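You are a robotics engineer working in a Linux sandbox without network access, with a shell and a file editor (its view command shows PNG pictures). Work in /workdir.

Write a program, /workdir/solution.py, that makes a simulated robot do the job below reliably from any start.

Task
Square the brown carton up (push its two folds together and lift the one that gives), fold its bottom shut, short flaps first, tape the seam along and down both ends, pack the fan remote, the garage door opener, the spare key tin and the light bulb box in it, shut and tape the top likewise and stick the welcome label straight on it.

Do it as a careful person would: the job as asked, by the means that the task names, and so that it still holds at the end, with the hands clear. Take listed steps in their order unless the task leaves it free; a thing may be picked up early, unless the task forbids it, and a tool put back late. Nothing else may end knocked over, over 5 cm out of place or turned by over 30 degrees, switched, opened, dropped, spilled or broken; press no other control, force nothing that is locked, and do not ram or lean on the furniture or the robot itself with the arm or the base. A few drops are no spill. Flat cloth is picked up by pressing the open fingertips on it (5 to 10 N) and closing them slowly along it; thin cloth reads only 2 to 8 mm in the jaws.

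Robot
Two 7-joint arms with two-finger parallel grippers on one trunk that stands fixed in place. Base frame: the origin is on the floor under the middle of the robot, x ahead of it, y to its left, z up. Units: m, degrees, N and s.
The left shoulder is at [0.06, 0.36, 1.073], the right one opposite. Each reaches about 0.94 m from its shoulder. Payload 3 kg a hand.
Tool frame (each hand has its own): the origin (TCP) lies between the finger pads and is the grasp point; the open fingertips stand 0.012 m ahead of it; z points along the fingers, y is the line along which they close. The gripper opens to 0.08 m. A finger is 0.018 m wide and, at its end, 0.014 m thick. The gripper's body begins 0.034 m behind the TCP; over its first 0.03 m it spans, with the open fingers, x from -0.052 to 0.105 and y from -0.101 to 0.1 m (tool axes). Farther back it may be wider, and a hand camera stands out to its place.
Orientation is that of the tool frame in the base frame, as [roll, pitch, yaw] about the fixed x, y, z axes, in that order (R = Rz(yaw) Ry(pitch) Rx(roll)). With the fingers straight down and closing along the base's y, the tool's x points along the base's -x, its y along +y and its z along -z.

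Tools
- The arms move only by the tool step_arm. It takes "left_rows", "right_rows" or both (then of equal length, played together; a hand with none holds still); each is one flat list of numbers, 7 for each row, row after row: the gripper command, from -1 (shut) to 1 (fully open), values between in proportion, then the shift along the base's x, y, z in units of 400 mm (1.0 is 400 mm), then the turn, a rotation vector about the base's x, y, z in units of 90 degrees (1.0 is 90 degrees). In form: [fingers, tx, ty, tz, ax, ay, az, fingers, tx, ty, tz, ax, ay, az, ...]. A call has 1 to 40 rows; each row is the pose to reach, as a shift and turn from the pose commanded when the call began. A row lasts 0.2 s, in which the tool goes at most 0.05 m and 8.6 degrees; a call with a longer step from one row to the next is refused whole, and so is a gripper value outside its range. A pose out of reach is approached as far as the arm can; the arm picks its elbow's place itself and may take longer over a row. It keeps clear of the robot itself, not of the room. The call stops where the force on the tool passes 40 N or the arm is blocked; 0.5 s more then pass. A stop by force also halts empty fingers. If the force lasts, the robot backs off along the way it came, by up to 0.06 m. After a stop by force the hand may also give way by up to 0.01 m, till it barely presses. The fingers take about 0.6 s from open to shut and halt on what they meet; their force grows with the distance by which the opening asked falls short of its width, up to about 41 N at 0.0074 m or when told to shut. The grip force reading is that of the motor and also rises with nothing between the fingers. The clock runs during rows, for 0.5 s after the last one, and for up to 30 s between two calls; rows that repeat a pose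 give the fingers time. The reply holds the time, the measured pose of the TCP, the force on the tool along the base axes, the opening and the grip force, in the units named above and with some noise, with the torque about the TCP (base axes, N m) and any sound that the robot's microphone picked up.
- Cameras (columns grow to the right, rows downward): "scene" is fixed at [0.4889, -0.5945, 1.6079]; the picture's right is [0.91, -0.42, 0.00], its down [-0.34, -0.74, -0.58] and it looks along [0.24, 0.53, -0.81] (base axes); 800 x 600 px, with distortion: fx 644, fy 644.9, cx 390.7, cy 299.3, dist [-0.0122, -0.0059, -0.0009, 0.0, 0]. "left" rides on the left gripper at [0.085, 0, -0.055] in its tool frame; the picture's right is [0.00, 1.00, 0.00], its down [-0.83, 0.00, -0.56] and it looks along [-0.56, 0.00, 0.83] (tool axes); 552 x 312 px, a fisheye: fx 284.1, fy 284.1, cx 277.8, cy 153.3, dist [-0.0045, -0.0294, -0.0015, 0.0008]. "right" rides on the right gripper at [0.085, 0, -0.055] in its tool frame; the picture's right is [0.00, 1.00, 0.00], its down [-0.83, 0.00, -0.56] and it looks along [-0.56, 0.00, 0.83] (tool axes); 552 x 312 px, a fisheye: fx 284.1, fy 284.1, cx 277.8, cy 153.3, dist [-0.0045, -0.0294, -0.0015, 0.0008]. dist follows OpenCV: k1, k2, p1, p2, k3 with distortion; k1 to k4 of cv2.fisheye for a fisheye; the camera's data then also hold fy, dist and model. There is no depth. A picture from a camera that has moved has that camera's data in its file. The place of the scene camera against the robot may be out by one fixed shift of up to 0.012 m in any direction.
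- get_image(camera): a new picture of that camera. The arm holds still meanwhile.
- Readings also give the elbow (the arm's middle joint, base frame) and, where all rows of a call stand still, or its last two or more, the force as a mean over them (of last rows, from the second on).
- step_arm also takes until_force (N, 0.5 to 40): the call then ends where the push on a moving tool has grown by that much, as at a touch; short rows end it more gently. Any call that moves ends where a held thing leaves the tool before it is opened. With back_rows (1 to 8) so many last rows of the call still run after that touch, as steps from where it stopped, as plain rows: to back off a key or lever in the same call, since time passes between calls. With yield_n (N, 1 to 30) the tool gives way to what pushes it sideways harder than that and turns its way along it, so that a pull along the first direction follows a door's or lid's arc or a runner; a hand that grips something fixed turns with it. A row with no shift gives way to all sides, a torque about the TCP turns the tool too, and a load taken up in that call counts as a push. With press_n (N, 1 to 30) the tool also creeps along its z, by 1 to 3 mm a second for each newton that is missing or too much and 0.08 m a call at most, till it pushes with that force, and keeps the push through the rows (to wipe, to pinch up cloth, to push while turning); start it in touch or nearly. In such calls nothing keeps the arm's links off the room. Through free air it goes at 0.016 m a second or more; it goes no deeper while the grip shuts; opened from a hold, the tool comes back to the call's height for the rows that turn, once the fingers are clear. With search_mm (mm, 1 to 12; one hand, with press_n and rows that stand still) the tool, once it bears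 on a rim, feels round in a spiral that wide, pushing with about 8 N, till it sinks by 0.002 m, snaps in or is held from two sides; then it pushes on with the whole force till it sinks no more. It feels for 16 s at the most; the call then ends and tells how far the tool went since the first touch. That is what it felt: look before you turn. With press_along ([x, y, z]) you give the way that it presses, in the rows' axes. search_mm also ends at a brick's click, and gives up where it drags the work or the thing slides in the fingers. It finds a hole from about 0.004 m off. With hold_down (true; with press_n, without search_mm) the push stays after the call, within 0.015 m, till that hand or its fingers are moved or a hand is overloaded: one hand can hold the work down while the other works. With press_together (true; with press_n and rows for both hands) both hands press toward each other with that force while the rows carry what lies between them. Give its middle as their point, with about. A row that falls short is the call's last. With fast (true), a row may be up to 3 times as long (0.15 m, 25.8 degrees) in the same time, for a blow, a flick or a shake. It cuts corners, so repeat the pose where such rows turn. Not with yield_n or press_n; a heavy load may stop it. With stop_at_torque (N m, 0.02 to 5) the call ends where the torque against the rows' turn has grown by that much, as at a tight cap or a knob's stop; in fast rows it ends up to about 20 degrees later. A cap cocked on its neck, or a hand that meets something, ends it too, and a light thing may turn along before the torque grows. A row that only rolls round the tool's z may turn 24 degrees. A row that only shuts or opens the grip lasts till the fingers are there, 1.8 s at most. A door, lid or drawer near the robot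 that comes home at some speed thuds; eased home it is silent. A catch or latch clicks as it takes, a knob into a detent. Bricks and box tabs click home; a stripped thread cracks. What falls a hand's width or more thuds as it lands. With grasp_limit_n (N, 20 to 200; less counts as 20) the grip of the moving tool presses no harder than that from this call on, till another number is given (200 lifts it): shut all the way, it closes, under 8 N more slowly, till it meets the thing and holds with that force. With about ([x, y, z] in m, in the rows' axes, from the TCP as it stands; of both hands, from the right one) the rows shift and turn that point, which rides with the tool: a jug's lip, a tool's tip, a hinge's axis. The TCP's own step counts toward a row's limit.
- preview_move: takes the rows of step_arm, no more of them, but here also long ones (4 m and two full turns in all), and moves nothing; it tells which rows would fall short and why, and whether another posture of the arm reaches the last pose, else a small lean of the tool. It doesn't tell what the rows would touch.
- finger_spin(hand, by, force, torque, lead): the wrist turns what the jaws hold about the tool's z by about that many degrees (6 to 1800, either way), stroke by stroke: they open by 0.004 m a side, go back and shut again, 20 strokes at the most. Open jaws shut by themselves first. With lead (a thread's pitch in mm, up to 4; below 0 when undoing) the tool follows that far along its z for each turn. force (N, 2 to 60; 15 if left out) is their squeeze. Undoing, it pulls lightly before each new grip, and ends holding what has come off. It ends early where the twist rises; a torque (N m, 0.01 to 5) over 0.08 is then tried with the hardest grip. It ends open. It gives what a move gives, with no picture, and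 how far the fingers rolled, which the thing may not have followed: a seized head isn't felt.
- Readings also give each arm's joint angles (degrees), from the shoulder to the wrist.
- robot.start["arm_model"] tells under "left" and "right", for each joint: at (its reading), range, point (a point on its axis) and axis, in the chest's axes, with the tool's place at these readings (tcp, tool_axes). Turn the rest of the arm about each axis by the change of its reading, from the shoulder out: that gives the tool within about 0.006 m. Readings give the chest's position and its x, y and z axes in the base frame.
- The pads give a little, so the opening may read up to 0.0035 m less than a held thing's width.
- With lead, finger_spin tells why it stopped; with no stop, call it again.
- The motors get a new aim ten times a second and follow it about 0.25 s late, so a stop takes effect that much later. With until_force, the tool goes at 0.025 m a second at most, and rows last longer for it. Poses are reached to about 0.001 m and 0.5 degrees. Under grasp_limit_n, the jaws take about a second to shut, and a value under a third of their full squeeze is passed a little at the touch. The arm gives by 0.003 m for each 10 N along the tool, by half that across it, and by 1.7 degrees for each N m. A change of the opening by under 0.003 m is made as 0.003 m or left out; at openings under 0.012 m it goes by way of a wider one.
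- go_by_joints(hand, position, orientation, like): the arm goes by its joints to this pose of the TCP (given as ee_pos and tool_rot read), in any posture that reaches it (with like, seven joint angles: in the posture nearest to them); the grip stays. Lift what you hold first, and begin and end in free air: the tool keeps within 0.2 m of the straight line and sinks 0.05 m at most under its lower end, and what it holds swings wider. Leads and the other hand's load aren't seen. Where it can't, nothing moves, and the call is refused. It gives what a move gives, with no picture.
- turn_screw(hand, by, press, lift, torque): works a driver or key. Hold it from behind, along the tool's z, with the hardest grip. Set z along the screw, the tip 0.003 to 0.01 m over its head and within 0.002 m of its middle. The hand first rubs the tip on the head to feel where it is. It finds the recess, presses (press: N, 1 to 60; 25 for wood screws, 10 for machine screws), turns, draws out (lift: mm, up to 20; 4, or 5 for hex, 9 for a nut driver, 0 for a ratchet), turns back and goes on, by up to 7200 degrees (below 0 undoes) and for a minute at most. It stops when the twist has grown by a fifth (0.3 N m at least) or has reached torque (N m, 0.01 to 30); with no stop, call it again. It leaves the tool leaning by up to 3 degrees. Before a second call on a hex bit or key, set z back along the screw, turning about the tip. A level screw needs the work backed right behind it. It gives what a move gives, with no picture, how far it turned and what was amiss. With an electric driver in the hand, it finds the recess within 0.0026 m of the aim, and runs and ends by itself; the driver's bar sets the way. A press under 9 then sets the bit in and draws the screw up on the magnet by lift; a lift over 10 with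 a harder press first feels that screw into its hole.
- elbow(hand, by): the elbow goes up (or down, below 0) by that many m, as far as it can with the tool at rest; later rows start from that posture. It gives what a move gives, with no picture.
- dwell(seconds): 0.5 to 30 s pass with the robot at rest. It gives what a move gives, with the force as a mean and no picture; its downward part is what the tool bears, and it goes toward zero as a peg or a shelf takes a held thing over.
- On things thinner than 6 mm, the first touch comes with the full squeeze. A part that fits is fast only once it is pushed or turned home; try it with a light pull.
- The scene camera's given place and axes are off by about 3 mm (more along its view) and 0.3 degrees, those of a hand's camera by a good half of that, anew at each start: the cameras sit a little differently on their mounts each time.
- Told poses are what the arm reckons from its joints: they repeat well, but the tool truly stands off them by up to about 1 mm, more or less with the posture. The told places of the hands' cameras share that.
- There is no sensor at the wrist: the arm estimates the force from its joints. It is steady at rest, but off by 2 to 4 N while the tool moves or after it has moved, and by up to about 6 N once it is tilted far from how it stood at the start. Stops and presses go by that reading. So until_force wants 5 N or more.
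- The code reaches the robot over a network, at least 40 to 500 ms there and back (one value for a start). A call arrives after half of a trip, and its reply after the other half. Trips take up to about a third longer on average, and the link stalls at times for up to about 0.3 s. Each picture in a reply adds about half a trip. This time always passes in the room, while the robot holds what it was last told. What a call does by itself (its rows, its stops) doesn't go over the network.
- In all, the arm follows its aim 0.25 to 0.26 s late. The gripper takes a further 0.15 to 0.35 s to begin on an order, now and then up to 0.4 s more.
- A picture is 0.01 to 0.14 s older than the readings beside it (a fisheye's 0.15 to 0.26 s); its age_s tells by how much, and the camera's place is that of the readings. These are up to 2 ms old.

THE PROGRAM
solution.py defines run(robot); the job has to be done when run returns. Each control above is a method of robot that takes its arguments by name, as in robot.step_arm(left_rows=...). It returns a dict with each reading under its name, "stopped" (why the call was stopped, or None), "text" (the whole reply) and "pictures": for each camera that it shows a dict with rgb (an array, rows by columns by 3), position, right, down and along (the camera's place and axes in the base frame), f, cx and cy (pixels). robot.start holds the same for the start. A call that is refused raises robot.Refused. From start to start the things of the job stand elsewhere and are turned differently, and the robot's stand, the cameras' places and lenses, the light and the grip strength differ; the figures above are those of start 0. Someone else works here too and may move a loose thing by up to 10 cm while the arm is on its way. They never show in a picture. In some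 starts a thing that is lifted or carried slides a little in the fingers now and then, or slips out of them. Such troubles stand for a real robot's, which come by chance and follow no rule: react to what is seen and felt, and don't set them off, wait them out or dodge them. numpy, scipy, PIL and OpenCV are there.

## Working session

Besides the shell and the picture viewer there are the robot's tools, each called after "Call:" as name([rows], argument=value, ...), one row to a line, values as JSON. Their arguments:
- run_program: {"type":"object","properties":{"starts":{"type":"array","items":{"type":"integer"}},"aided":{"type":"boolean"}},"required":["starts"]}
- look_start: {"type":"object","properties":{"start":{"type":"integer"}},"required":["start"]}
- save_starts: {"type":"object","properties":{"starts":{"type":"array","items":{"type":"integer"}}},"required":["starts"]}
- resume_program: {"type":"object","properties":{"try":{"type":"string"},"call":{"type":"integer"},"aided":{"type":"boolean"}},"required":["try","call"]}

Start 0 reads:
clock: 0.0
left_ee_pos: [0.5266, 0.2016, 1.081]
left_tool_rot: [-179.9, 0.1, -179.9]
left_force: [0.0, 0.0, 0.0]
left_moment: [0.0, 0.0, 0.0]
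left_grip_width: 0.0802
left_finger_force: 0.0
left_joint angles: [13.5, -9.8, 5.0, 128.3, 1.0, 61.4, 18.1]
left_elbow: [0.085, 0.347, 1.3979]
right_ee_pos: [0.4604, -0.2406, 1.0082]
right_tool_rot: [-180.0, 0.0, 180.0]
right_force: [0.0, 0.0, 0.0]
right_moment: [0.0, 0.0, 0.0]
right_grip_width: 0.0802
right_finger_force: 0.1
right_joint angles: [8.6, -17.8, 7.9, 147.7, 3.2, 50.0, 14.1]
right_elbow: [0.0399, -0.3521, 1.3993]
chest position: [0.0001, 0.0, 1.0731]
chest axes: [[1.0, 0.0004, 0.0], [-0.0004, 1.0, 0.0], [0.0, 0.0, 1.0]]
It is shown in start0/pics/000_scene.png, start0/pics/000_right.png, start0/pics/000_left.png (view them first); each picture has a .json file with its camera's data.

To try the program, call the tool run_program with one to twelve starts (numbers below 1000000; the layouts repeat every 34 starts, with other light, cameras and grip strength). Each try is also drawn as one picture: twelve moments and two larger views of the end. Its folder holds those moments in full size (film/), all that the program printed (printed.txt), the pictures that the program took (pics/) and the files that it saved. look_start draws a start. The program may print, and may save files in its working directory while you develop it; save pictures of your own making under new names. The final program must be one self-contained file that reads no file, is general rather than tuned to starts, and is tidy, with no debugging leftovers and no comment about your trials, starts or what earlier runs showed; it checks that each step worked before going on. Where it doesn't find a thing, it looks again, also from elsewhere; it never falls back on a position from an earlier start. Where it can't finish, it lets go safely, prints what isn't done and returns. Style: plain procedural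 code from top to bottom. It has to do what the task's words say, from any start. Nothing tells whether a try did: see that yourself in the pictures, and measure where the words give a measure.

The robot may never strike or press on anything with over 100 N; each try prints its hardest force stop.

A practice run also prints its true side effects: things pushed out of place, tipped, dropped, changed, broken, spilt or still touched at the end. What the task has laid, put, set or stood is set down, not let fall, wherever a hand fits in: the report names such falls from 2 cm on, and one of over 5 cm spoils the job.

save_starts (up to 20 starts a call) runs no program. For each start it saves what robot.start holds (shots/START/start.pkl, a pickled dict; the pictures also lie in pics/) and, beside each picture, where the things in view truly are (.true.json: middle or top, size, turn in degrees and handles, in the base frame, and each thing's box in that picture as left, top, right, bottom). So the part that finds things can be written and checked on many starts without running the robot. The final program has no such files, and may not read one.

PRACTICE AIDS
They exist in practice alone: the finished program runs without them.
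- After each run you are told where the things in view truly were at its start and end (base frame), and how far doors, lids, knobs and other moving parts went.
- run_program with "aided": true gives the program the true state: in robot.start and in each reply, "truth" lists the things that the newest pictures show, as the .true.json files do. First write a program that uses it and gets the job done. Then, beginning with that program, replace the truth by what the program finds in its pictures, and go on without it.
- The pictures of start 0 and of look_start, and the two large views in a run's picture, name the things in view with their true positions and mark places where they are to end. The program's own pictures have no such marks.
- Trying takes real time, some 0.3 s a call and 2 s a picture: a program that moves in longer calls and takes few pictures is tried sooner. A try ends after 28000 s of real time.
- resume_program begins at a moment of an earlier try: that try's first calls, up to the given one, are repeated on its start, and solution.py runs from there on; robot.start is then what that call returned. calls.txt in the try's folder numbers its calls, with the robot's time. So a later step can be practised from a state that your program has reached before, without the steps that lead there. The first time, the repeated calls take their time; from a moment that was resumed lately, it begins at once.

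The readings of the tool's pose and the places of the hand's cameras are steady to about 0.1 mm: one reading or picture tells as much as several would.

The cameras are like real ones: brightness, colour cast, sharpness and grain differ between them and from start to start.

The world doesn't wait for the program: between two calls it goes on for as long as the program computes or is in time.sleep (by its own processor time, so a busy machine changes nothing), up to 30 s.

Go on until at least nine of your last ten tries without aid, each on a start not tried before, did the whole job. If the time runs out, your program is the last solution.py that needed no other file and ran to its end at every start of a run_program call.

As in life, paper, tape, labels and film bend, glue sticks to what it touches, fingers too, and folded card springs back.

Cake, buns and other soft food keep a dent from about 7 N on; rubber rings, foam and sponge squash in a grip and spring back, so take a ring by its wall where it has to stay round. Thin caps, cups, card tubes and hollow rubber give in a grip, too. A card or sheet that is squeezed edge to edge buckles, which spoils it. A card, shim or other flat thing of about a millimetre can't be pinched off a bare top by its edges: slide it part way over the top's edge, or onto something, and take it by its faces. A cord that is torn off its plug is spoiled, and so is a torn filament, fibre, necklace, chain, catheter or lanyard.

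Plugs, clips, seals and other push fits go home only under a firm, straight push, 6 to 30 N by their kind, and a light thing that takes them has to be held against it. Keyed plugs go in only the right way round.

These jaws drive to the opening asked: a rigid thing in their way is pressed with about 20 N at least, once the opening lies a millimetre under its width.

```bash
cd /workdir; ls -laR . | head -50; cat start0/pics/*.json; nproc; free -g; python3 -V
```

```text
.:
total 16
drwxr-xr-x  4 agent agent 4096 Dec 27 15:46 .
drwxr-xr-x 22 root  root  4096 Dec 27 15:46 ..
drwxr-xr-x  2 agent agent 4096 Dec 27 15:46 pics
drwxr-xr-x  3 agent agent 4096 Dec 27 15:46 start0

./pics:
total 8
drwxr-xr-x 2 agent agent 4096 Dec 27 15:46 .
drwxr-xr-x 4 agent agent 4096 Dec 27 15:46 ..

./start0:
total 12
drwxr-xr-x 3 agent agent 4096 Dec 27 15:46 .
drwxr-xr-x 4 agent agent 4096 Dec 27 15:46 ..
drwxr-xr-x 2 agent agent 4096 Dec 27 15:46 pics

./start0/pics:
total 1180
drwxr-xr-x 2 agent agent   4096 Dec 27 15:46 .
drwxr-xr-x 3 agent agent   4096 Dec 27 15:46 ..
-rw-r--r-- 1 agent agent    274 Jan  1  1970 000_left.json
-rw-r--r-- 1 agent agent 243486 Jan  1  1970 000_left.png
-rw-r--r-- 1 agent agent    275 Jan  1  1970 000_right.json
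-rw-r--r-- 1 agent agent 285925 Jan  1  1970 000_right.png
-rw-r--r-- 1 agent agent    276 Jan  1  1970 000_scene.json
-rw-r--r-- 1 agent agent 654793 Jan  1  1970 000_scene.png
{"position": [0.441, 0.2008, 1.1352], "right": [-0.0008, 1.0, -0.0022], "down": [0.8259, 0.0019, 0.5638], "along": [0.5638, -0.0013, -0.8259], "f": 284.1, "cx": 277.8, "cy": 153.3, "fy": 284.1, "dist": [-0.0045, -0.0294, -0.0015, 0.0008], "model": "fisheye", "age_s": 0.194}{"position": [0.3767, -0.2397, 1.063], "right": [-0.0003, 1.0, -0.0006], "down": [0.8273, 0.0006, 0.5619], "along": [0.5619, -0.0003, -0.8273], "f": 284.1, "cx": 277.8, "cy": 153.3, "fy": 284.1, "dist": [-0.0045, -0.0294, -0.0015, 0.0008], "model": "fisheye", "age_s": 0.187}{"position": [0.4889, -0.5945, 1.6079], "right": [0.9095, -0.4158, 0.0], "down": [-0.3375, -0.7381, -0.5842], "along": [0.2429, 0.5313, -0.8116], "f": 644.0, "cx": 390.7, "cy": 299.3, "fy": 644.9, "dist": [-0.0122, -0.0059, -0.0009, 0.0, 0], "model": "radial", "age_s": 0.046}2
               total        used        free      shared  buff/cache   available
Mem:               3           0           3           0           0           3
Swap:              0           0           0
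Python 3.13.15
```

View /workdir/start0/pics/000_scene.png

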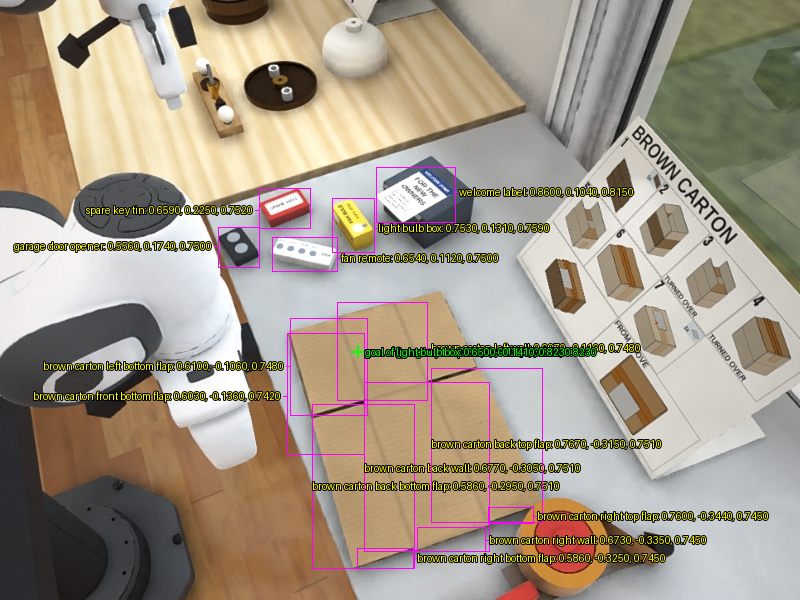

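View /workdir/start0/pics/000_right.png

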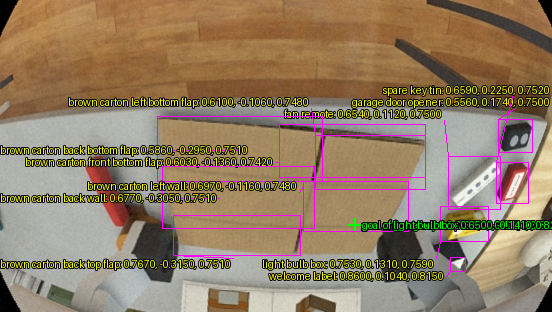

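View /workdir/start0/pics/000_left.png

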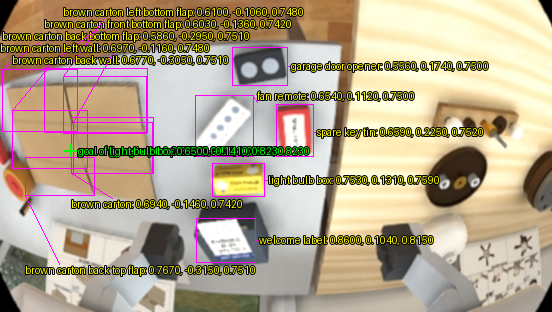

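Call:
save_starts(starts=[0,1,2,3,4,5,6,7,8,9,10,11,12,13,14,15,16,17,18,19])

```text
shots/0: start.pkl, pics/000_scene.true.json, pics/000_right.true.json, pics/000_left.true.json
shots/1: start.pkl, pics/000_scene.true.json, pics/000_right.true.json, pics/000_left.true.json
shots/2: start.pkl, pics/000_scene.true.json, pics/000_right.true.json, pics/000_left.true.json
shots/3: start.pkl, pics/000_scene.true.json, pics/000_right.true.json, pics/000_left.true.json
shots/4: start.pkl, pics/000_scene.true.json, pics/000_right.true.json, pics/000_left.true.json
shots/5: start.pkl, pics/000_scene.true.json, pics/000_right.true.json, pics/000_left.true.json
shots/6: start.pkl, pics/000_scene.true.json, pics/000_right.true.json, pics/000_left.true.json
shots/7: start.pkl, pics/000_scene.true.json, pics/000_right.true.json, pics/000_left.true.json
shots/8: start.pkl, pics/000_scene.true.json, pics/000_right.true.json, pics/000_left.true.json
shots/9: start.pkl, pics/000_scene.true.json, pics/000_right.true.json, pics/000_left.true.json
shots/10: start.pkl, pics/000_scene.true.json, pics/000_right.true.json, pics/000_left.true.json
shots/11: start.pkl, pics/000_scene.true.json, pics/000_right.true.json, pics/000_left.true.json
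shots/12: start.pkl, pics/000_scene.true.json, pics/000_right.true.json, pics/000_left.true.json
shots/13: start.pkl, pics/000_scene.true.json, pics/000_right.true.json, pics/000_left.true.json
shots/14: start.pkl, pics/000_scene.true.json, pics/000_right.true.json, pics/000_left.true.json
shots/15: start.pkl, pics/000_scene.true.json, pics/000_right.true.json, pics/000_left.true.json
shots/16: start.pkl, pics/000_scene.true.json, pics/000_right.true.json, pics/000_left.true.json
shots/17: start.pkl, pics/000_scene.true.json, pics/000_right.true.json, pics/000_left.true.json
shots/18: start.pkl, pics/000_scene.true.json, pics/000_right.true.json, pics/000_left.true.json
shots/19: start.pkl, pics/000_scene.true.json, pics/000_right.true.json, pics/000_left.true.json
```

Call:
look_start(start=1)

```text
clock: 0.0
left_ee_pos: [0.4842, 0.1855, 0.9932]
left_tool_rot: [-180.0, 0.0, 180.0]
left_force: [0.0, 0.0, 0.0]
left_moment: [0.0, 0.0, 0.0]
left_grip_width: 0.08
left_finger_force: 0.0
left_joint angles: [15.9, -9.1, 6.4, 141.4, 1.4, 47.7, 21.4]
left_elbow: [0.087, 0.343, 1.398]
right_ee_pos: [0.544, -0.2033, 1.0754]
right_tool_rot: [-180.0, 0.0, -179.9]
right_force: [0.0, 0.0, 0.0]
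right_moment: [0.0, 0.0, 0.0]
right_grip_width: 0.08
right_finger_force: 0.0
right_joint angles: [12.1, -6.8, 5.7, 125.8, 0.8, 61.0, 17.3]
right_elbow: [0.1019, -0.343, 1.3959]
chest position: [0.0, 0.0001, 1.0729]
chest axes: [[1.0, 0.0004, 0.0], [-0.0004, 1.0, 0.0], [0.0, 0.0, 1.0]]
pictures: runs/002_start1/pics/000_scene.png, runs/002_start1/pics/000_right.png, runs/002_start1/pics/000_left.png
```

```bash
cd /workdir; cat shots/0/pics/000_scene.true.json | python3 -m json.tool | tr -d '\n ' | sed 's/},{/},\n{/g'; echo; python3 -c "
import pickle
d=pickle.load(open('shots/0/start.pkl','rb'))
for k,v in d.items():
    if k!='pictures': print(k, v)
for k,v in d['pictures'].items(): print(k, {a:(b if a!='rgb' else b.shape) for a,b in v.items()})
"; pip list 2>/dev/null
```

```text
{"time_s":0.0,"things":[{"name":"browncarton","centre":[0.694,-0.146,0.742],"size":[0.22,0.101,0.004],"yaw":-96.0,"tilt":0,"foot_top_z":[0.74,0.743]},
{"name":"fanremote","centre":[0.654,0.112,0.75],"size":[0.105,0.04,0.02],"yaw":140.0,"tilt":0,"foot_top_z":[0.74,0.76],"box":[272,237,337,271]},
{"name":"browncartoninside","top":[0.65,-0.141,0.823],"size":[0.208,0.148],"yaw":-96.0},
{"name":"garagedooropener","centre":[0.556,0.174,0.75],"size":[0.07,0.045,0.02],"yaw":100.0,"tilt":0,"foot_top_z":[0.74,0.76],"box":[218,227,259,267]},
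{"name":"sparekeytin","centre":[0.659,0.225,0.752],"size":[0.08,0.05,0.024],"yaw":6.0,"tilt":0,"foot_top_z":[0.74,0.764],"box":[259,188,310,228]},
{"name":"lightbulbbox","centre":[0.753,0.131,0.759],"size":[0.085,0.038,0.038],"yaw":95.0,"tilt":0,"foot_top_z":[0.74,0.778],"box":[332,198,374,252]},
{"name":"welcomelabel","centre":[0.86,0.104,0.815],"size":[0.076,0.114,0.0],"yaw":-77.0,"tilt":0,"foot_top_z":[0.814,0.816],"box":[376,167,455,222]},
{"name":"browncartonbackbottomflap","centre":[0.586,-0.295,0.751],"handles":[[0.55,-0.327,0.751]],"moves":"turns","axis":[-0.11,-0.99,0.0],"pivot":[0.626,-0.299,0.751],"now":0.0,"shut_open":[90.0,0.0],"box":[312,404,414,568]},
{"name":"browncartonrightbottomflap","centre":[0.586,-0.325,0.745],"handles":[[0.557,-0.296,0.744]],"moves":"turns","axis":[0.11,0.99,-0.03],"pivot":[0.627,-0.33,0.745],"now":-0.0,"shut_open":[90.0,0.0],"box":[357,548,413,568]},
{"name":"browncartonfrontbottomflap","centre":[0.603,-0.136,0.742],"handles":[[0.575,-0.097,0.742]],"moves":"turns","axis":[0.11,0.99,0.0],"pivot":[0.644,-0.14,0.742],"now":0.0,"shut_open":[90.0,0.0],"box":[287,333,364,454]},
{"name":"browncartonleftbottomflap","centre":[0.61,-0.106,0.748],"handles":[[0.576,-0.128,0.749]],"moves":"turns","axis":[-0.11,-0.99,0.03],"pivot":[0.651,-0.111,0.748],"now":0.0,"shut_open":[90.0,0.0],"box":[290,318,367,415]},
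{"name":"browncartonbackwall","centre":[0.677,-0.305,0.751],"moves":"turns","axis":[-0.99,0.11,0.0],"pivot":[0.665,-0.414,0.749],"now":178.0,"shut_open":[90.0,0.0],"box":[364,382,489,551]},
{"name":"browncartonrightwall","centre":[0.673,-0.335,0.745],"moves":"turns","axis":[-0.99,0.11,0.0],"pivot":[0.682,-0.255,0.743],"now":2.0,"shut_open":[90.0,0.0],"box":[417,527,485,551]},
{"name":"browncartonleftwall","centre":[0.697,-0.116,0.748],"moves":"turns","axis":[-0.99,0.11,0.0],"pivot":[0.689,-0.195,0.749],"now":2.0,"shut_open":[90.0,0.0],"box":[337,302,427,400]},
{"name":"browncartonbacktopflap","centre":[0.767,-0.315,0.751],"handles":[[0.799,-0.318,0.751]],"moves":"turns","axis":[0.11,0.99,0.0],"pivot":[0.727,-0.31,0.751],"now":0.0,"shut_open":[90.0,0.0],"box":[431,368,542,522]},
{"name":"browncartonrighttopflap","centre":[0.76,-0.344,0.745],"handles":[[0.792,-0.348,0.745]],"moves":"turns","axis":[-0.11,-0.99,0.03],"pivot":[0.72,-0.34,0.745],"now":-0.0,"shut_open":[90.0,0.0],"box":[488,507,533,523]}]}
stopped None
text clock: 0.0
left_ee_pos: [0.5266, 0.2016, 1.081]
left_tool_rot: [-179.9, 0.1, -179.9]
left_force: [0.0, 0.0, 0.0]
left_moment: [0.0, 0.0, 0.0]
left_grip_width: 0.0802
left_finger_force: 0.0
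left_joint angles: [13.5, -9.8, 5.0, 128.3, 1.0, 61.4, 18.1]
left_elbow: [0.085, 0.347, 1.3979]
right_ee_pos: [0.4604, -0.2406, 1.0082]
right_tool_rot: [-180.0, 0.0, 180.0]
right_force: [0.0, 0.0, 0.0]
right_moment: [0.0, 0.0, 0.0]
right_grip_width: 0.0802
right_finger_force: 0.1
right_joint angles: [8.6, -17.8, 7.9, 147.7, 3.2, 50.0, 14.1]
right_elbow: [0.0399, -0.3521, 1.3993]
chest position: [0.0001, 0.0, 1.0731]
chest axes: [[1.0, 0.0004, 0.0], [-0.0004, 1.0, 0.0], [0.0, 0.0, 1.0]]
clock 0.0
left_ee_pos [0.5266, 0.2016, 1.081]
left_tool_rot [-179.9, 0.1, -179.9]
left_force [0.0, 0.0, 0.0]
left_moment [0.0, 0.0, 0.0]
left_grip_width 0.0802
left_finger_force 0.0
left_joint angles [13.5, -9.8, 5.0, 128.3, 1.0, 61.4, 18.1]
left_elbow [0.085, 0.347, 1.3979]
right_ee_pos [0.4604, -0.2406, 1.0082]
right_tool_rot [-180.0, 0.0, 180.0]
right_force [0.0, 0.0, 0.0]
right_moment [0.0, 0.0, 0.0]
right_grip_width 0.0802
right_finger_force 0.1
right_joint angles [8.6, -17.8, 7.9, 147.7, 3.2, 50.0, 14.1]
right_elbow [0.0399, -0.3521, 1.3993]
chest position [0.0001, 0.0, 1.0731]
chest axes [[1.0, 0.0004, 0.0], [-0.0004, 1.0, 0.0], [0.0, 0.0, 1.0]]
arm_model {'left': {'at': [13.55, -9.8, 5.01, 128.26, 1.0, 61.37, 18.06], 'range': [[-164.0, 164.0], [-99.0, 99.0], [-164.0, 164.0], [6.0, 174.0], [-164.0, 164.0], [-33.0, 179.0], [-209.0, 119.0]], 'point': [[0.06, 0.36, 0.0], [0.06, 0.36, 0.0], [0.0077, 0.3726, 0.3114], [0.0848, 0.3466, 0.3254], [0.4427, 0.2287, 0.2147], [0.4427, 0.2287, 0.2147], [0.5266, 0.2013, 0.1079]], 'axis': [[0.0, 0.0, -1.0], [0.2343, 0.9722, 0.0], [0.1655, -0.0399, -0.9854], [0.3171, 0.9483, 0.0149], [-0.8358, 0.272, 0.477], [0.3092, 0.951, -0.0005], [-0.0022, 0.0013, 1.0]], 'slides': [False, False, False, False, False, False, False], 'tcp': [0.5268, 0.2012, 0.0079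], 'tool_axes': [[-1.0, -0.001, -0.0022], [-0.0009, 1.0, -0.0013], [0.0022, -0.0013, -1.0]]}, 'right': {'at': [8.63, -17.85, 7.91, 147.71, 3.16, 50.04, 14.13], 'range': [[-164.0, 164.0], [-99.0, 99.0], [-164.0, 164.0], [6.0, 174.0], [-164.0, 164.0], [-33.0, 179.0], [-209.0, 119.0]], 'point': [[0.06, -0.36, 0.0], [0.06, -0.36, 0.0], [-0.0358, -0.3745, 0.3008], [0.0394, -0.3516, 0.3258], [0.375, -0.2624, 0.1423], [0.375, -0.2624, 0.1423], [0.4603, -0.2409, 0.0352]], 'axis': [[0.0, 0.0, 1.0], [-0.1501, 0.9887, 0.0], [-0.303, -0.046, 0.9519], [-0.2782, 0.9596, -0.0422], [0.7431, 0.1872, -0.6424], [-0.2442, 0.9697, 0.0001], [-0.0003, 0.0, -1.0]], 'slides': [False, False, False, False, False, False, False], 'tcp': [0.4603, -0.2409, -0.0648], 'tool_axes': [[-1.0, -0.0001, 0.0003], [-0.0001, 1.0, 0.0], [-0.0003, 0.0, -1.0]]}}
scene {'position': array([ 0.4889, -0.5945,  1.6079]), 'right': array([ 0.9095, -0.4158,  0.    ]), 'down': array([-0.3375, -0.7381, -0.5842]), 'along': array([ 0.2429,  0.5313, -0.8116]), 'f': 644.0, 'cx': 390.7, 'cy': 299.3, 'fy': 644.9, 'dist': array([-0.0122, -0.0059, -0.0009,  0.    ,  0.    ]), 'model': 'radial', 'age_s': 0.046, 'rgb': (600, 800, 3)}
right {'position': array([ 0.3767, -0.2397,  1.063 ]), 'right': array([-3.e-04,  1.e+00, -6.e-04]), 'down': array([8.273e-01, 6.000e-04, 5.619e-01]), 'along': array([ 5.619e-01, -3.000e-04, -8.273e-01]), 'f': 284.1, 'cx': 277.8, 'cy': 153.3, 'fy': 284.1, 'dist': array([-0.0045, -0.0294, -0.0015,  0.0008]), 'model': 'fisheye', 'age_s': 0.187, 'rgb': (312, 552, 3)}
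left {'position': array([0.441 , 0.2008, 1.1352]), 'right': array([-8.0e-04,  1.0e+00, -2.2e-03]), 'down': array([0.8259, 0.0019, 0.5638]), 'along': array([ 0.5638, -0.0013, -0.8259]), 'f': 284.1, 'cx': 277.8, 'cy': 153.3, 'fy': 284.1, 'dist': array([-0.0045, -0.0294, -0.0015,  0.0008]), 'model': 'fisheye', 'age_s': 0.194, 'rgb': (312, 552, 3)}
```

View /workdir/runs/002_start1/pics/000_scene.png

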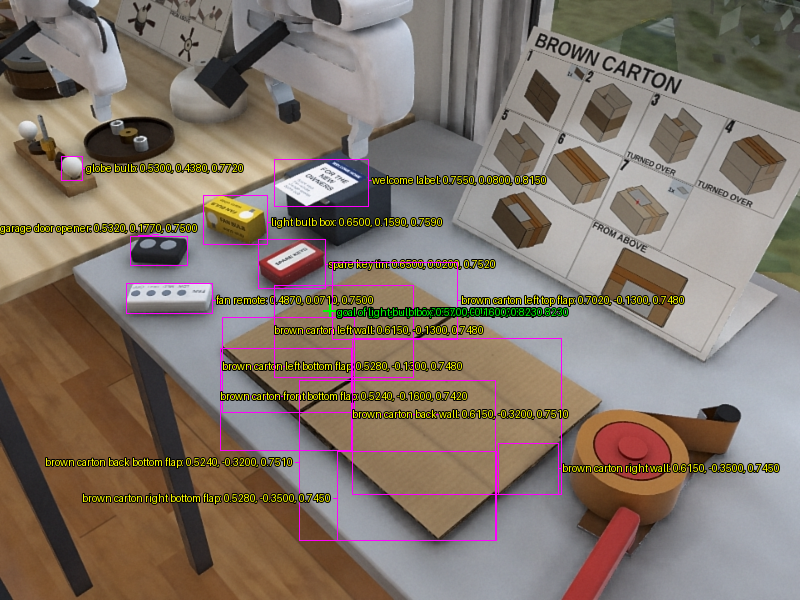

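Call:
save_starts(starts=[20,21,22,23,24,25,26,27,28,29,30,31,32,33])

```text
shots/20: start.pkl, pics/000_scene.true.json, pics/000_right.true.json, pics/000_left.true.json
shots/21: start.pkl, pics/000_scene.true.json, pics/000_right.true.json, pics/000_left.true.json
shots/22: start.pkl, pics/000_scene.true.json, pics/000_right.true.json, pics/000_left.true.json
shots/23: start.pkl, pics/000_scene.true.json, pics/000_right.true.json, pics/000_left.true.json
shots/24: start.pkl, pics/000_scene.true.json, pics/000_right.true.json, pics/000_left.true.json
shots/25: start.pkl, pics/000_scene.true.json, pics/000_right.true.json, pics/000_left.true.json
shots/26: start.pkl, pics/000_scene.true.json, pics/000_right.true.json, pics/000_left.true.json
shots/27: start.pkl, pics/000_scene.true.json, pics/000_right.true.json, pics/000_left.true.json
shots/28: start.pkl, pics/000_scene.true.json, pics/000_right.true.json, pics/000_left.true.json
shots/29: start.pkl, pics/000_scene.true.json, pics/000_right.true.json, pics/000_left.true.json
shots/30: start.pkl, pics/000_scene.true.json, pics/000_right.true.json, pics/000_left.true.json
shots/31: start.pkl, pics/000_scene.true.json, pics/000_right.true.json, pics/000_left.true.json
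shots/32: start.pkl, pics/000_scene.true.json, pics/000_right.true.json, pics/000_left.true.json
shots/33: start.pkl, pics/000_scene.true.json, pics/000_right.true.json, pics/000_left.true.json
```

```bash
cd /workdir; mkdir -p w; cat > w/mont.py <<'E'
import sys,cv2,numpy as np
def mont(files,out,cols,w=None,labels=None):
    ims=[cv2.imread(f) if isinstance(f,str) else f for f in files]
    if w: ims=[cv2.resize(i,(w,int(i.shape[0]*w/i.shape[1])),interpolation=cv2.INTER_AREA if i.shape[1]>w else cv2.INTER_CUBIC) for i in ims]
    h=max(i.shape[0] for i in ims); W=max(i.shape[1] for i in ims)
    rows=(len(ims)+cols-1)//cols
    M=np.zeros((rows*h,cols*W,3),np.uint8)
    for k,i in enumerate(ims):
        i=i.copy()
        if labels: cv2.putText(i,str(labels[k]),(4,16),0,0.55,(0,0,0),3);cv2.putText(i,str(labels[k]),(4,16),0,0.55,(0,255,255),1)
        M[k//cols*h:k//cols*h+i.shape[0],k%cols*W:k%cols*W+i.shape[1]]=i
    cv2.imwrite(out,M)
if __name__=='__main__':
    out,cols,w=sys.argv[1],int(sys.argv[2]),int(sys.argv[3])
    fs=sys.argv[4:]
    mont(fs,out,cols,w,[f.split('/')[-1][:-4] for f in fs])
E
cd w; python3 -c "
from mont import *
for a in range(3):
    r=list(range(a*12,min(34,a*12+12)))
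    mont([f'../shots/{i}/pics/000_scene.png' for i in r],f'm{a}.png',4,480,r)
"
cd ..; python3 -c "
import json,pickle
for s in range(34):
    T={}
    for c in ['scene','left','right']:
        for t in json.load(open(f'shots/{s}/pics/000_{c}.true.json'))['things']: T[t['name']]=t
    d=pickle.load(open(f'shots/{s}/start.pkl','rb'))
    c=T['brown carton']
    print(s,c['centre'],c['size'],c['yaw'],T['brown carton inside']['size'],'cam',d['pictures']['scene']['position'].round(2),d['chest position'][2], 'lab',T.get('welcome label',{}).get('centre'),T.get('welcome label',{}).get('yaw'),[ (k,v.get('centre'),v.get('yaw')) for k,v in T.items() if 'tape' in k])
"
```

```text
0 [0.694, -0.146, 0.742] [0.22, 0.101, 0.004] -96.0 [0.208, 0.148] cam [ 0.49 -0.59  1.61] 1.0731 lab [0.86, 0.104, 0.815] -77.0 []
1 [0.615, -0.16, 0.742] [0.22, 0.101, 0.004] -90.0 [0.208, 0.148] cam [ 0.16 -0.7   1.38] 1.0729 lab [0.755, 0.08, 0.815] -90.0 []
2 [0.665, -0.216, 0.742] [0.22, 0.101, 0.004] -78.0 [0.208, 0.148] cam [ 0.52 -0.67  1.62] 1.073 lab [0.673, -0.016, 0.815] -89.0 []
3 [0.57, -0.259, 0.742] [0.22, 0.101, 0.004] -71.0 [0.208, 0.148] cam [-0.01 -0.61  1.44] 1.0732 lab [0.794, -0.009, 0.815] -82.0 []
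4 [0.715, -0.11, 0.742] [0.22, 0.101, 0.004] -90.0 [0.208, 0.148] cam [ 0.49 -0.65  1.52] 1.0729 lab [0.855, 0.13, 0.815] -90.0 []
5 [0.615, -0.21, 0.742] [0.22, 0.101, 0.004] -90.0 [0.208, 0.148] cam [ 0.15 -0.99  2.24] 1.0732 lab [0.755, 0.03, 0.815] -90.0 []
6 [0.59, -0.216, 0.742] [0.22, 0.101, 0.004] -84.0 [0.208, 0.148] cam [ 0.63 -0.91  1.42] 1.0731 lab [0.726, 0.107, 0.815] -94.0 []
7 [0.623, -0.146, 0.742] [0.22, 0.101, 0.004] -88.0 [0.208, 0.148] cam [ 0.37 -0.66  1.48] 1.073 lab [0.809, 0.13, 0.815] -90.0 []
8 [0.619, -0.122, 0.742] [0.22, 0.101, 0.004] -75.0 [0.208, 0.148] cam [-0.09 -0.83  1.66] 1.073 lab [0.759, 0.098, 0.815] -85.0 []Traceback (most recent call last):
  File "<string>", line 8, in <module>
    c=T['brown carton']
      ~^^^^^^^^^^^^^^^^
KeyError: 'brown carton'
```

View /workdir/w/m0.png

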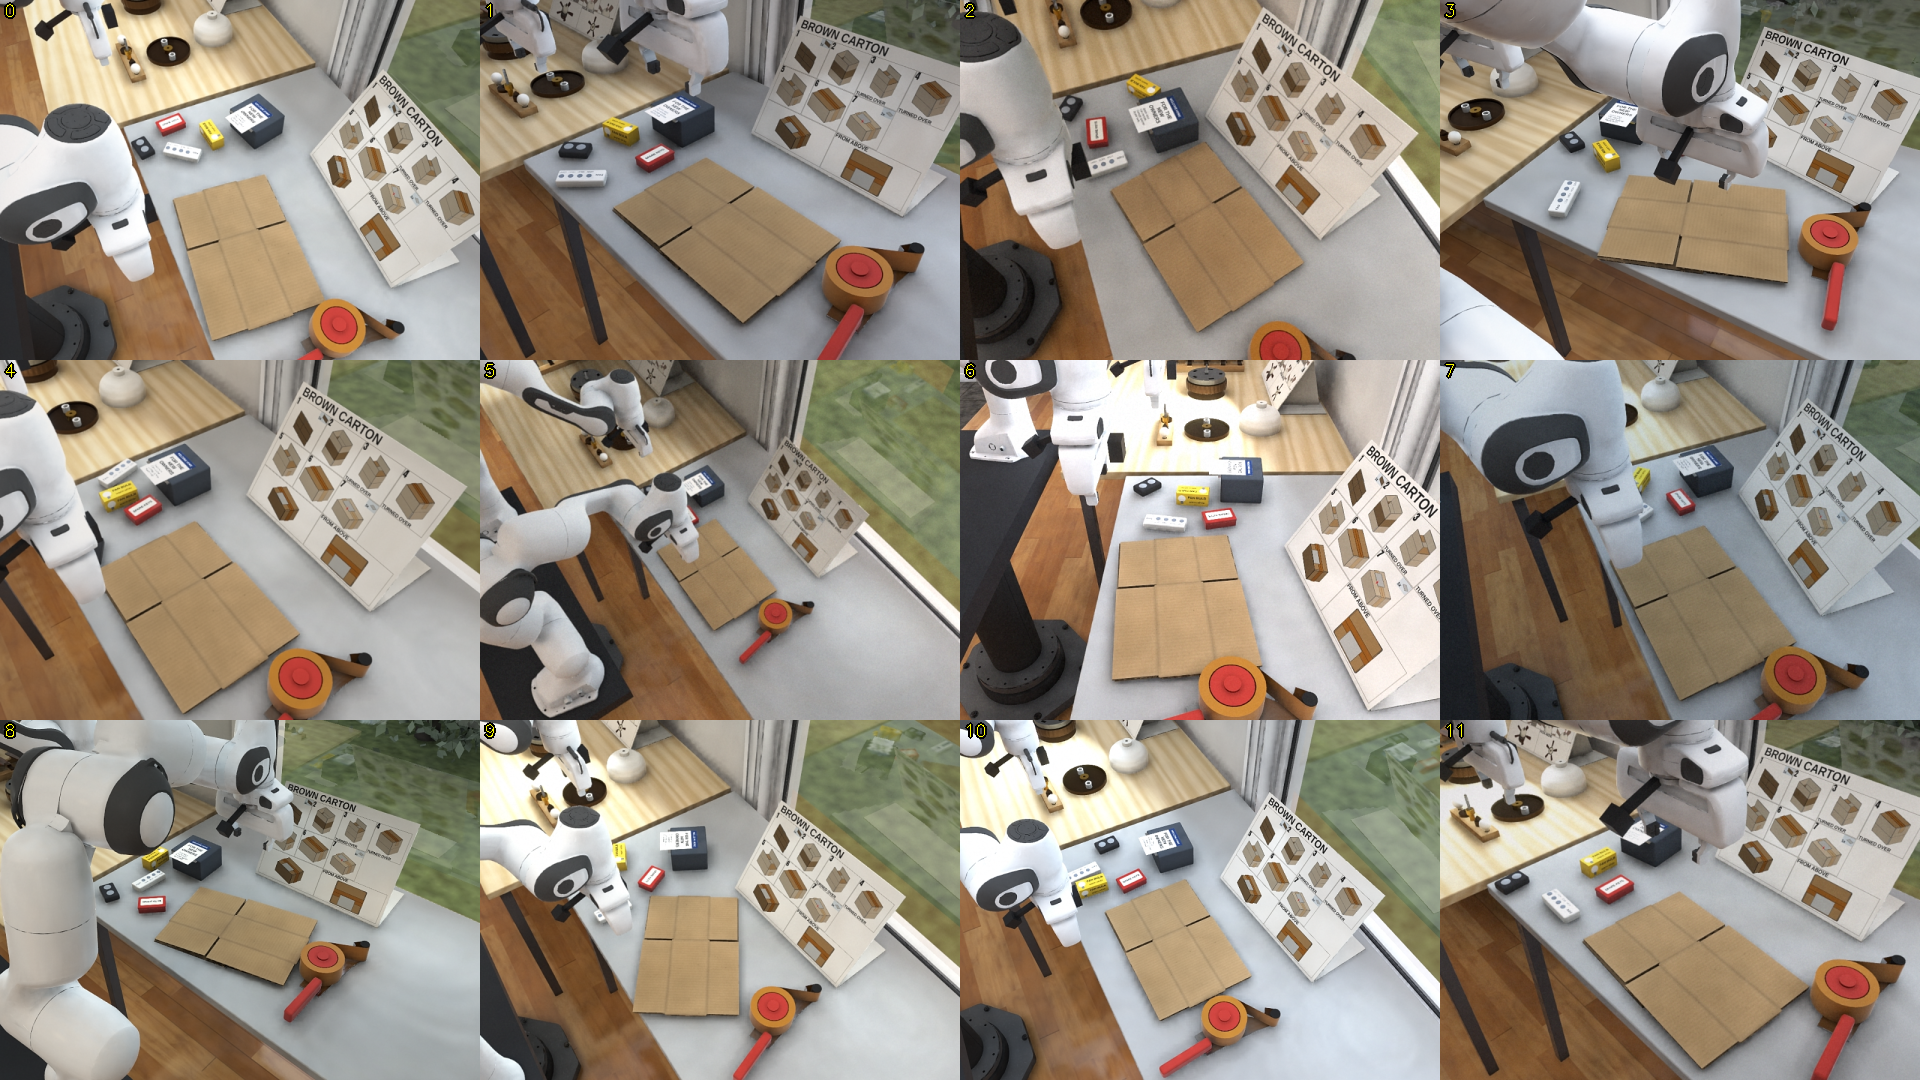

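```bash
cd /workdir; python3 -c "
import json,pickle
names=set()
for s in range(34):
    T={}
    for c in ['scene','left','right']:
        for t in json.load(open(f'shots/{s}/pics/000_{c}.true.json'))['things']: T[t['name']]=t
    names|=set(T)
    d=pickle.load(open(f'shots/{s}/start.pkl','rb'))
    c=T.get('brown carton',{})
    print(s,c.get('centre'),c.get('yaw'),'cam',d['pictures']['scene']['position'].round(2),'lab',T.get('welcome label',{}).get('centre'),T.get('welcome label',{}).get('yaw'),[ (k,v.get('centre'),v.get('yaw')) for k,v in T.items() if 'tape' in k])
print(names)
"
```

```text
0 [0.694, -0.146, 0.742] -96.0 cam [ 0.49 -0.59  1.61] lab [0.86, 0.104, 0.815] -77.0 []
1 [0.615, -0.16, 0.742] -90.0 cam [ 0.16 -0.7   1.38] lab [0.755, 0.08, 0.815] -90.0 []
2 [0.665, -0.216, 0.742] -78.0 cam [ 0.52 -0.67  1.62] lab [0.673, -0.016, 0.815] -89.0 []
3 [0.57, -0.259, 0.742] -71.0 cam [-0.01 -0.61  1.44] lab [0.794, -0.009, 0.815] -82.0 []
4 [0.715, -0.11, 0.742] -90.0 cam [ 0.49 -0.65  1.52] lab [0.855, 0.13, 0.815] -90.0 []
5 [0.615, -0.21, 0.742] -90.0 cam [ 0.15 -0.99  2.24] lab [0.755, 0.03, 0.815] -90.0 []
6 [0.59, -0.216, 0.742] -84.0 cam [ 0.63 -0.91  1.42] lab [0.726, 0.107, 0.815] -94.0 []
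7 [0.623, -0.146, 0.742] -88.0 cam [ 0.37 -0.66  1.48] lab [0.809, 0.13, 0.815] -90.0 []
8 [0.619, -0.122, 0.742] -75.0 cam [-0.09 -0.83  1.66] lab [0.759, 0.098, 0.815] -85.0 []
9 None None cam [ 0.28 -0.92  1.85] lab [0.788, 0.017, 0.815] -120.0 []
10 [0.749, -0.214, 0.742] -90.0 cam [ 0.47 -0.94  1.86] lab [0.854, 0.008, 0.815] -97.0 []
11 [0.7, -0.153, 0.742] -95.0 cam [ 0.25 -0.65  1.4 ] lab [0.881, 0.12, 0.815] -82.0 []
12 [0.526, -0.239, 0.742] -78.0 cam [ 0.23 -1.03  1.72] lab [0.8, 0.039, 0.815] -67.0 []
13 [0.665, -0.11, 0.742] -90.0 cam [ 0.54 -0.67  1.53] lab [0.805, 0.13, 0.815] -90.0 []
14 [0.715, -0.16, 0.742] -90.0 cam [ 0.62 -0.78  1.47] lab [0.855, 0.08, 0.815] -90.0 []
15 [0.67, -0.111, 0.742] -98.0 cam [ 0.56 -0.76  1.55] lab [0.897, 0.139, 0.815] -95.0 []
16 [0.689, -0.161, 0.742] -104.0 cam [ 0.57 -0.71  1.51] lab [0.841, 0.086, 0.815] -96.0 []
17 [0.745, -0.287, 0.742] -78.0 cam [ 0.6  -0.72  1.62] lab [0.885, -0.076, 0.815] -79.0 []
18 [0.658, -0.171, 0.742] -70.0 cam [ 0.55 -0.79  1.48] lab [0.774, 0.055, 0.815] -108.0 []
19 [0.634, -0.133, 0.742] -83.0 cam [ 0.17 -0.71  1.45] lab [0.821, 0.051, 0.815] -100.0 []
20 [0.665, -0.16, 0.742] -90.0 cam [ 0.07 -0.97  1.56] lab [0.805, 0.08, 0.815] -90.0 []
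21 [0.638, -0.174, 0.742] -84.0 cam [ 0.21 -0.69  1.38] lab [0.792, 0.057, 0.815] -92.0 []
22 [0.678, -0.125, 0.742] -76.0 cam [ 0.29 -0.91  1.78] lab [0.812, 0.108, 0.815] -72.0 []
23 [0.665, -0.21, 0.742] -90.0 cam [ 0.52 -0.85  1.43] lab [0.805, 0.03, 0.815] -90.0 []
24 [0.585, -0.237, 0.742] -2.0 cam [ 0.44 -0.72  1.66] lab [0.769, 0.037, 0.815] -119.0 []
25 [0.665, -0.16, 0.742] -90.0 cam [ 0.58 -0.85  1.38] lab [0.805, 0.08, 0.815] -90.0 []
26 [0.529, -0.137, 0.742] -83.0 cam [ 0.04 -0.61  1.35] lab [0.813, 0.116, 0.815] -110.0 [('red tape gun', [0.619, -0.513, 0.769], 7.0)]
27 [0.627, -0.158, 0.742] -65.0 cam [ 0.29 -0.74  1.36] lab [0.785, 0.112, 0.815] -101.0 []
28 [0.665, -0.26, 0.742] -90.0 cam [ 0.38 -0.67  1.62] lab [0.805, -0.02, 0.815] -90.0 []
29 [0.678, -0.126, 0.742] -103.0 cam [ 0.01 -1.17  1.88] lab [0.861, 0.197, 0.815] -104.0 []
30 [0.557, -0.129, 0.742] -68.0 cam [0.54 0.67 1.39] lab [0.781, 0.088, 0.815] -91.0 [('red tape gun', [0.636, -0.454, 0.769], 17.0)]
31 [0.629, -0.203, 0.742] -80.0 cam [-0.13 -0.82  1.56] lab [0.829, 0.129, 0.815] -115.0 []
32 [0.599, -0.133, 0.742] -57.0 cam [ 0.62 -0.75  1.52] lab [0.834, 0.09, 0.815] -87.0 []
33 [0.665, -0.11, 0.742] -90.0 cam [ 0.2  -1.12  2.06] lab [0.805, 0.13, 0.815] -90.0 []
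{'brown carton front bottom flap', 'brown carton left wall', 'spare key tin', 'center post', 'globe bulb', 'brown carton right top flap', 'fan remote', 'brown carton', 'brown carton back wall', 'red tape gun', 'brown carton right wall', 'label feeder', 'brown carton back top flap', 'brown carton front top flap', 'brown carton back bottom flap', 'welcome label', 'brown carton right bottom flap', 'brown carton left top flap', 'brown carton inside', 'brown carton left bottom flap', 'light bulb box', 'garage door opener', 'finial nut'}
```

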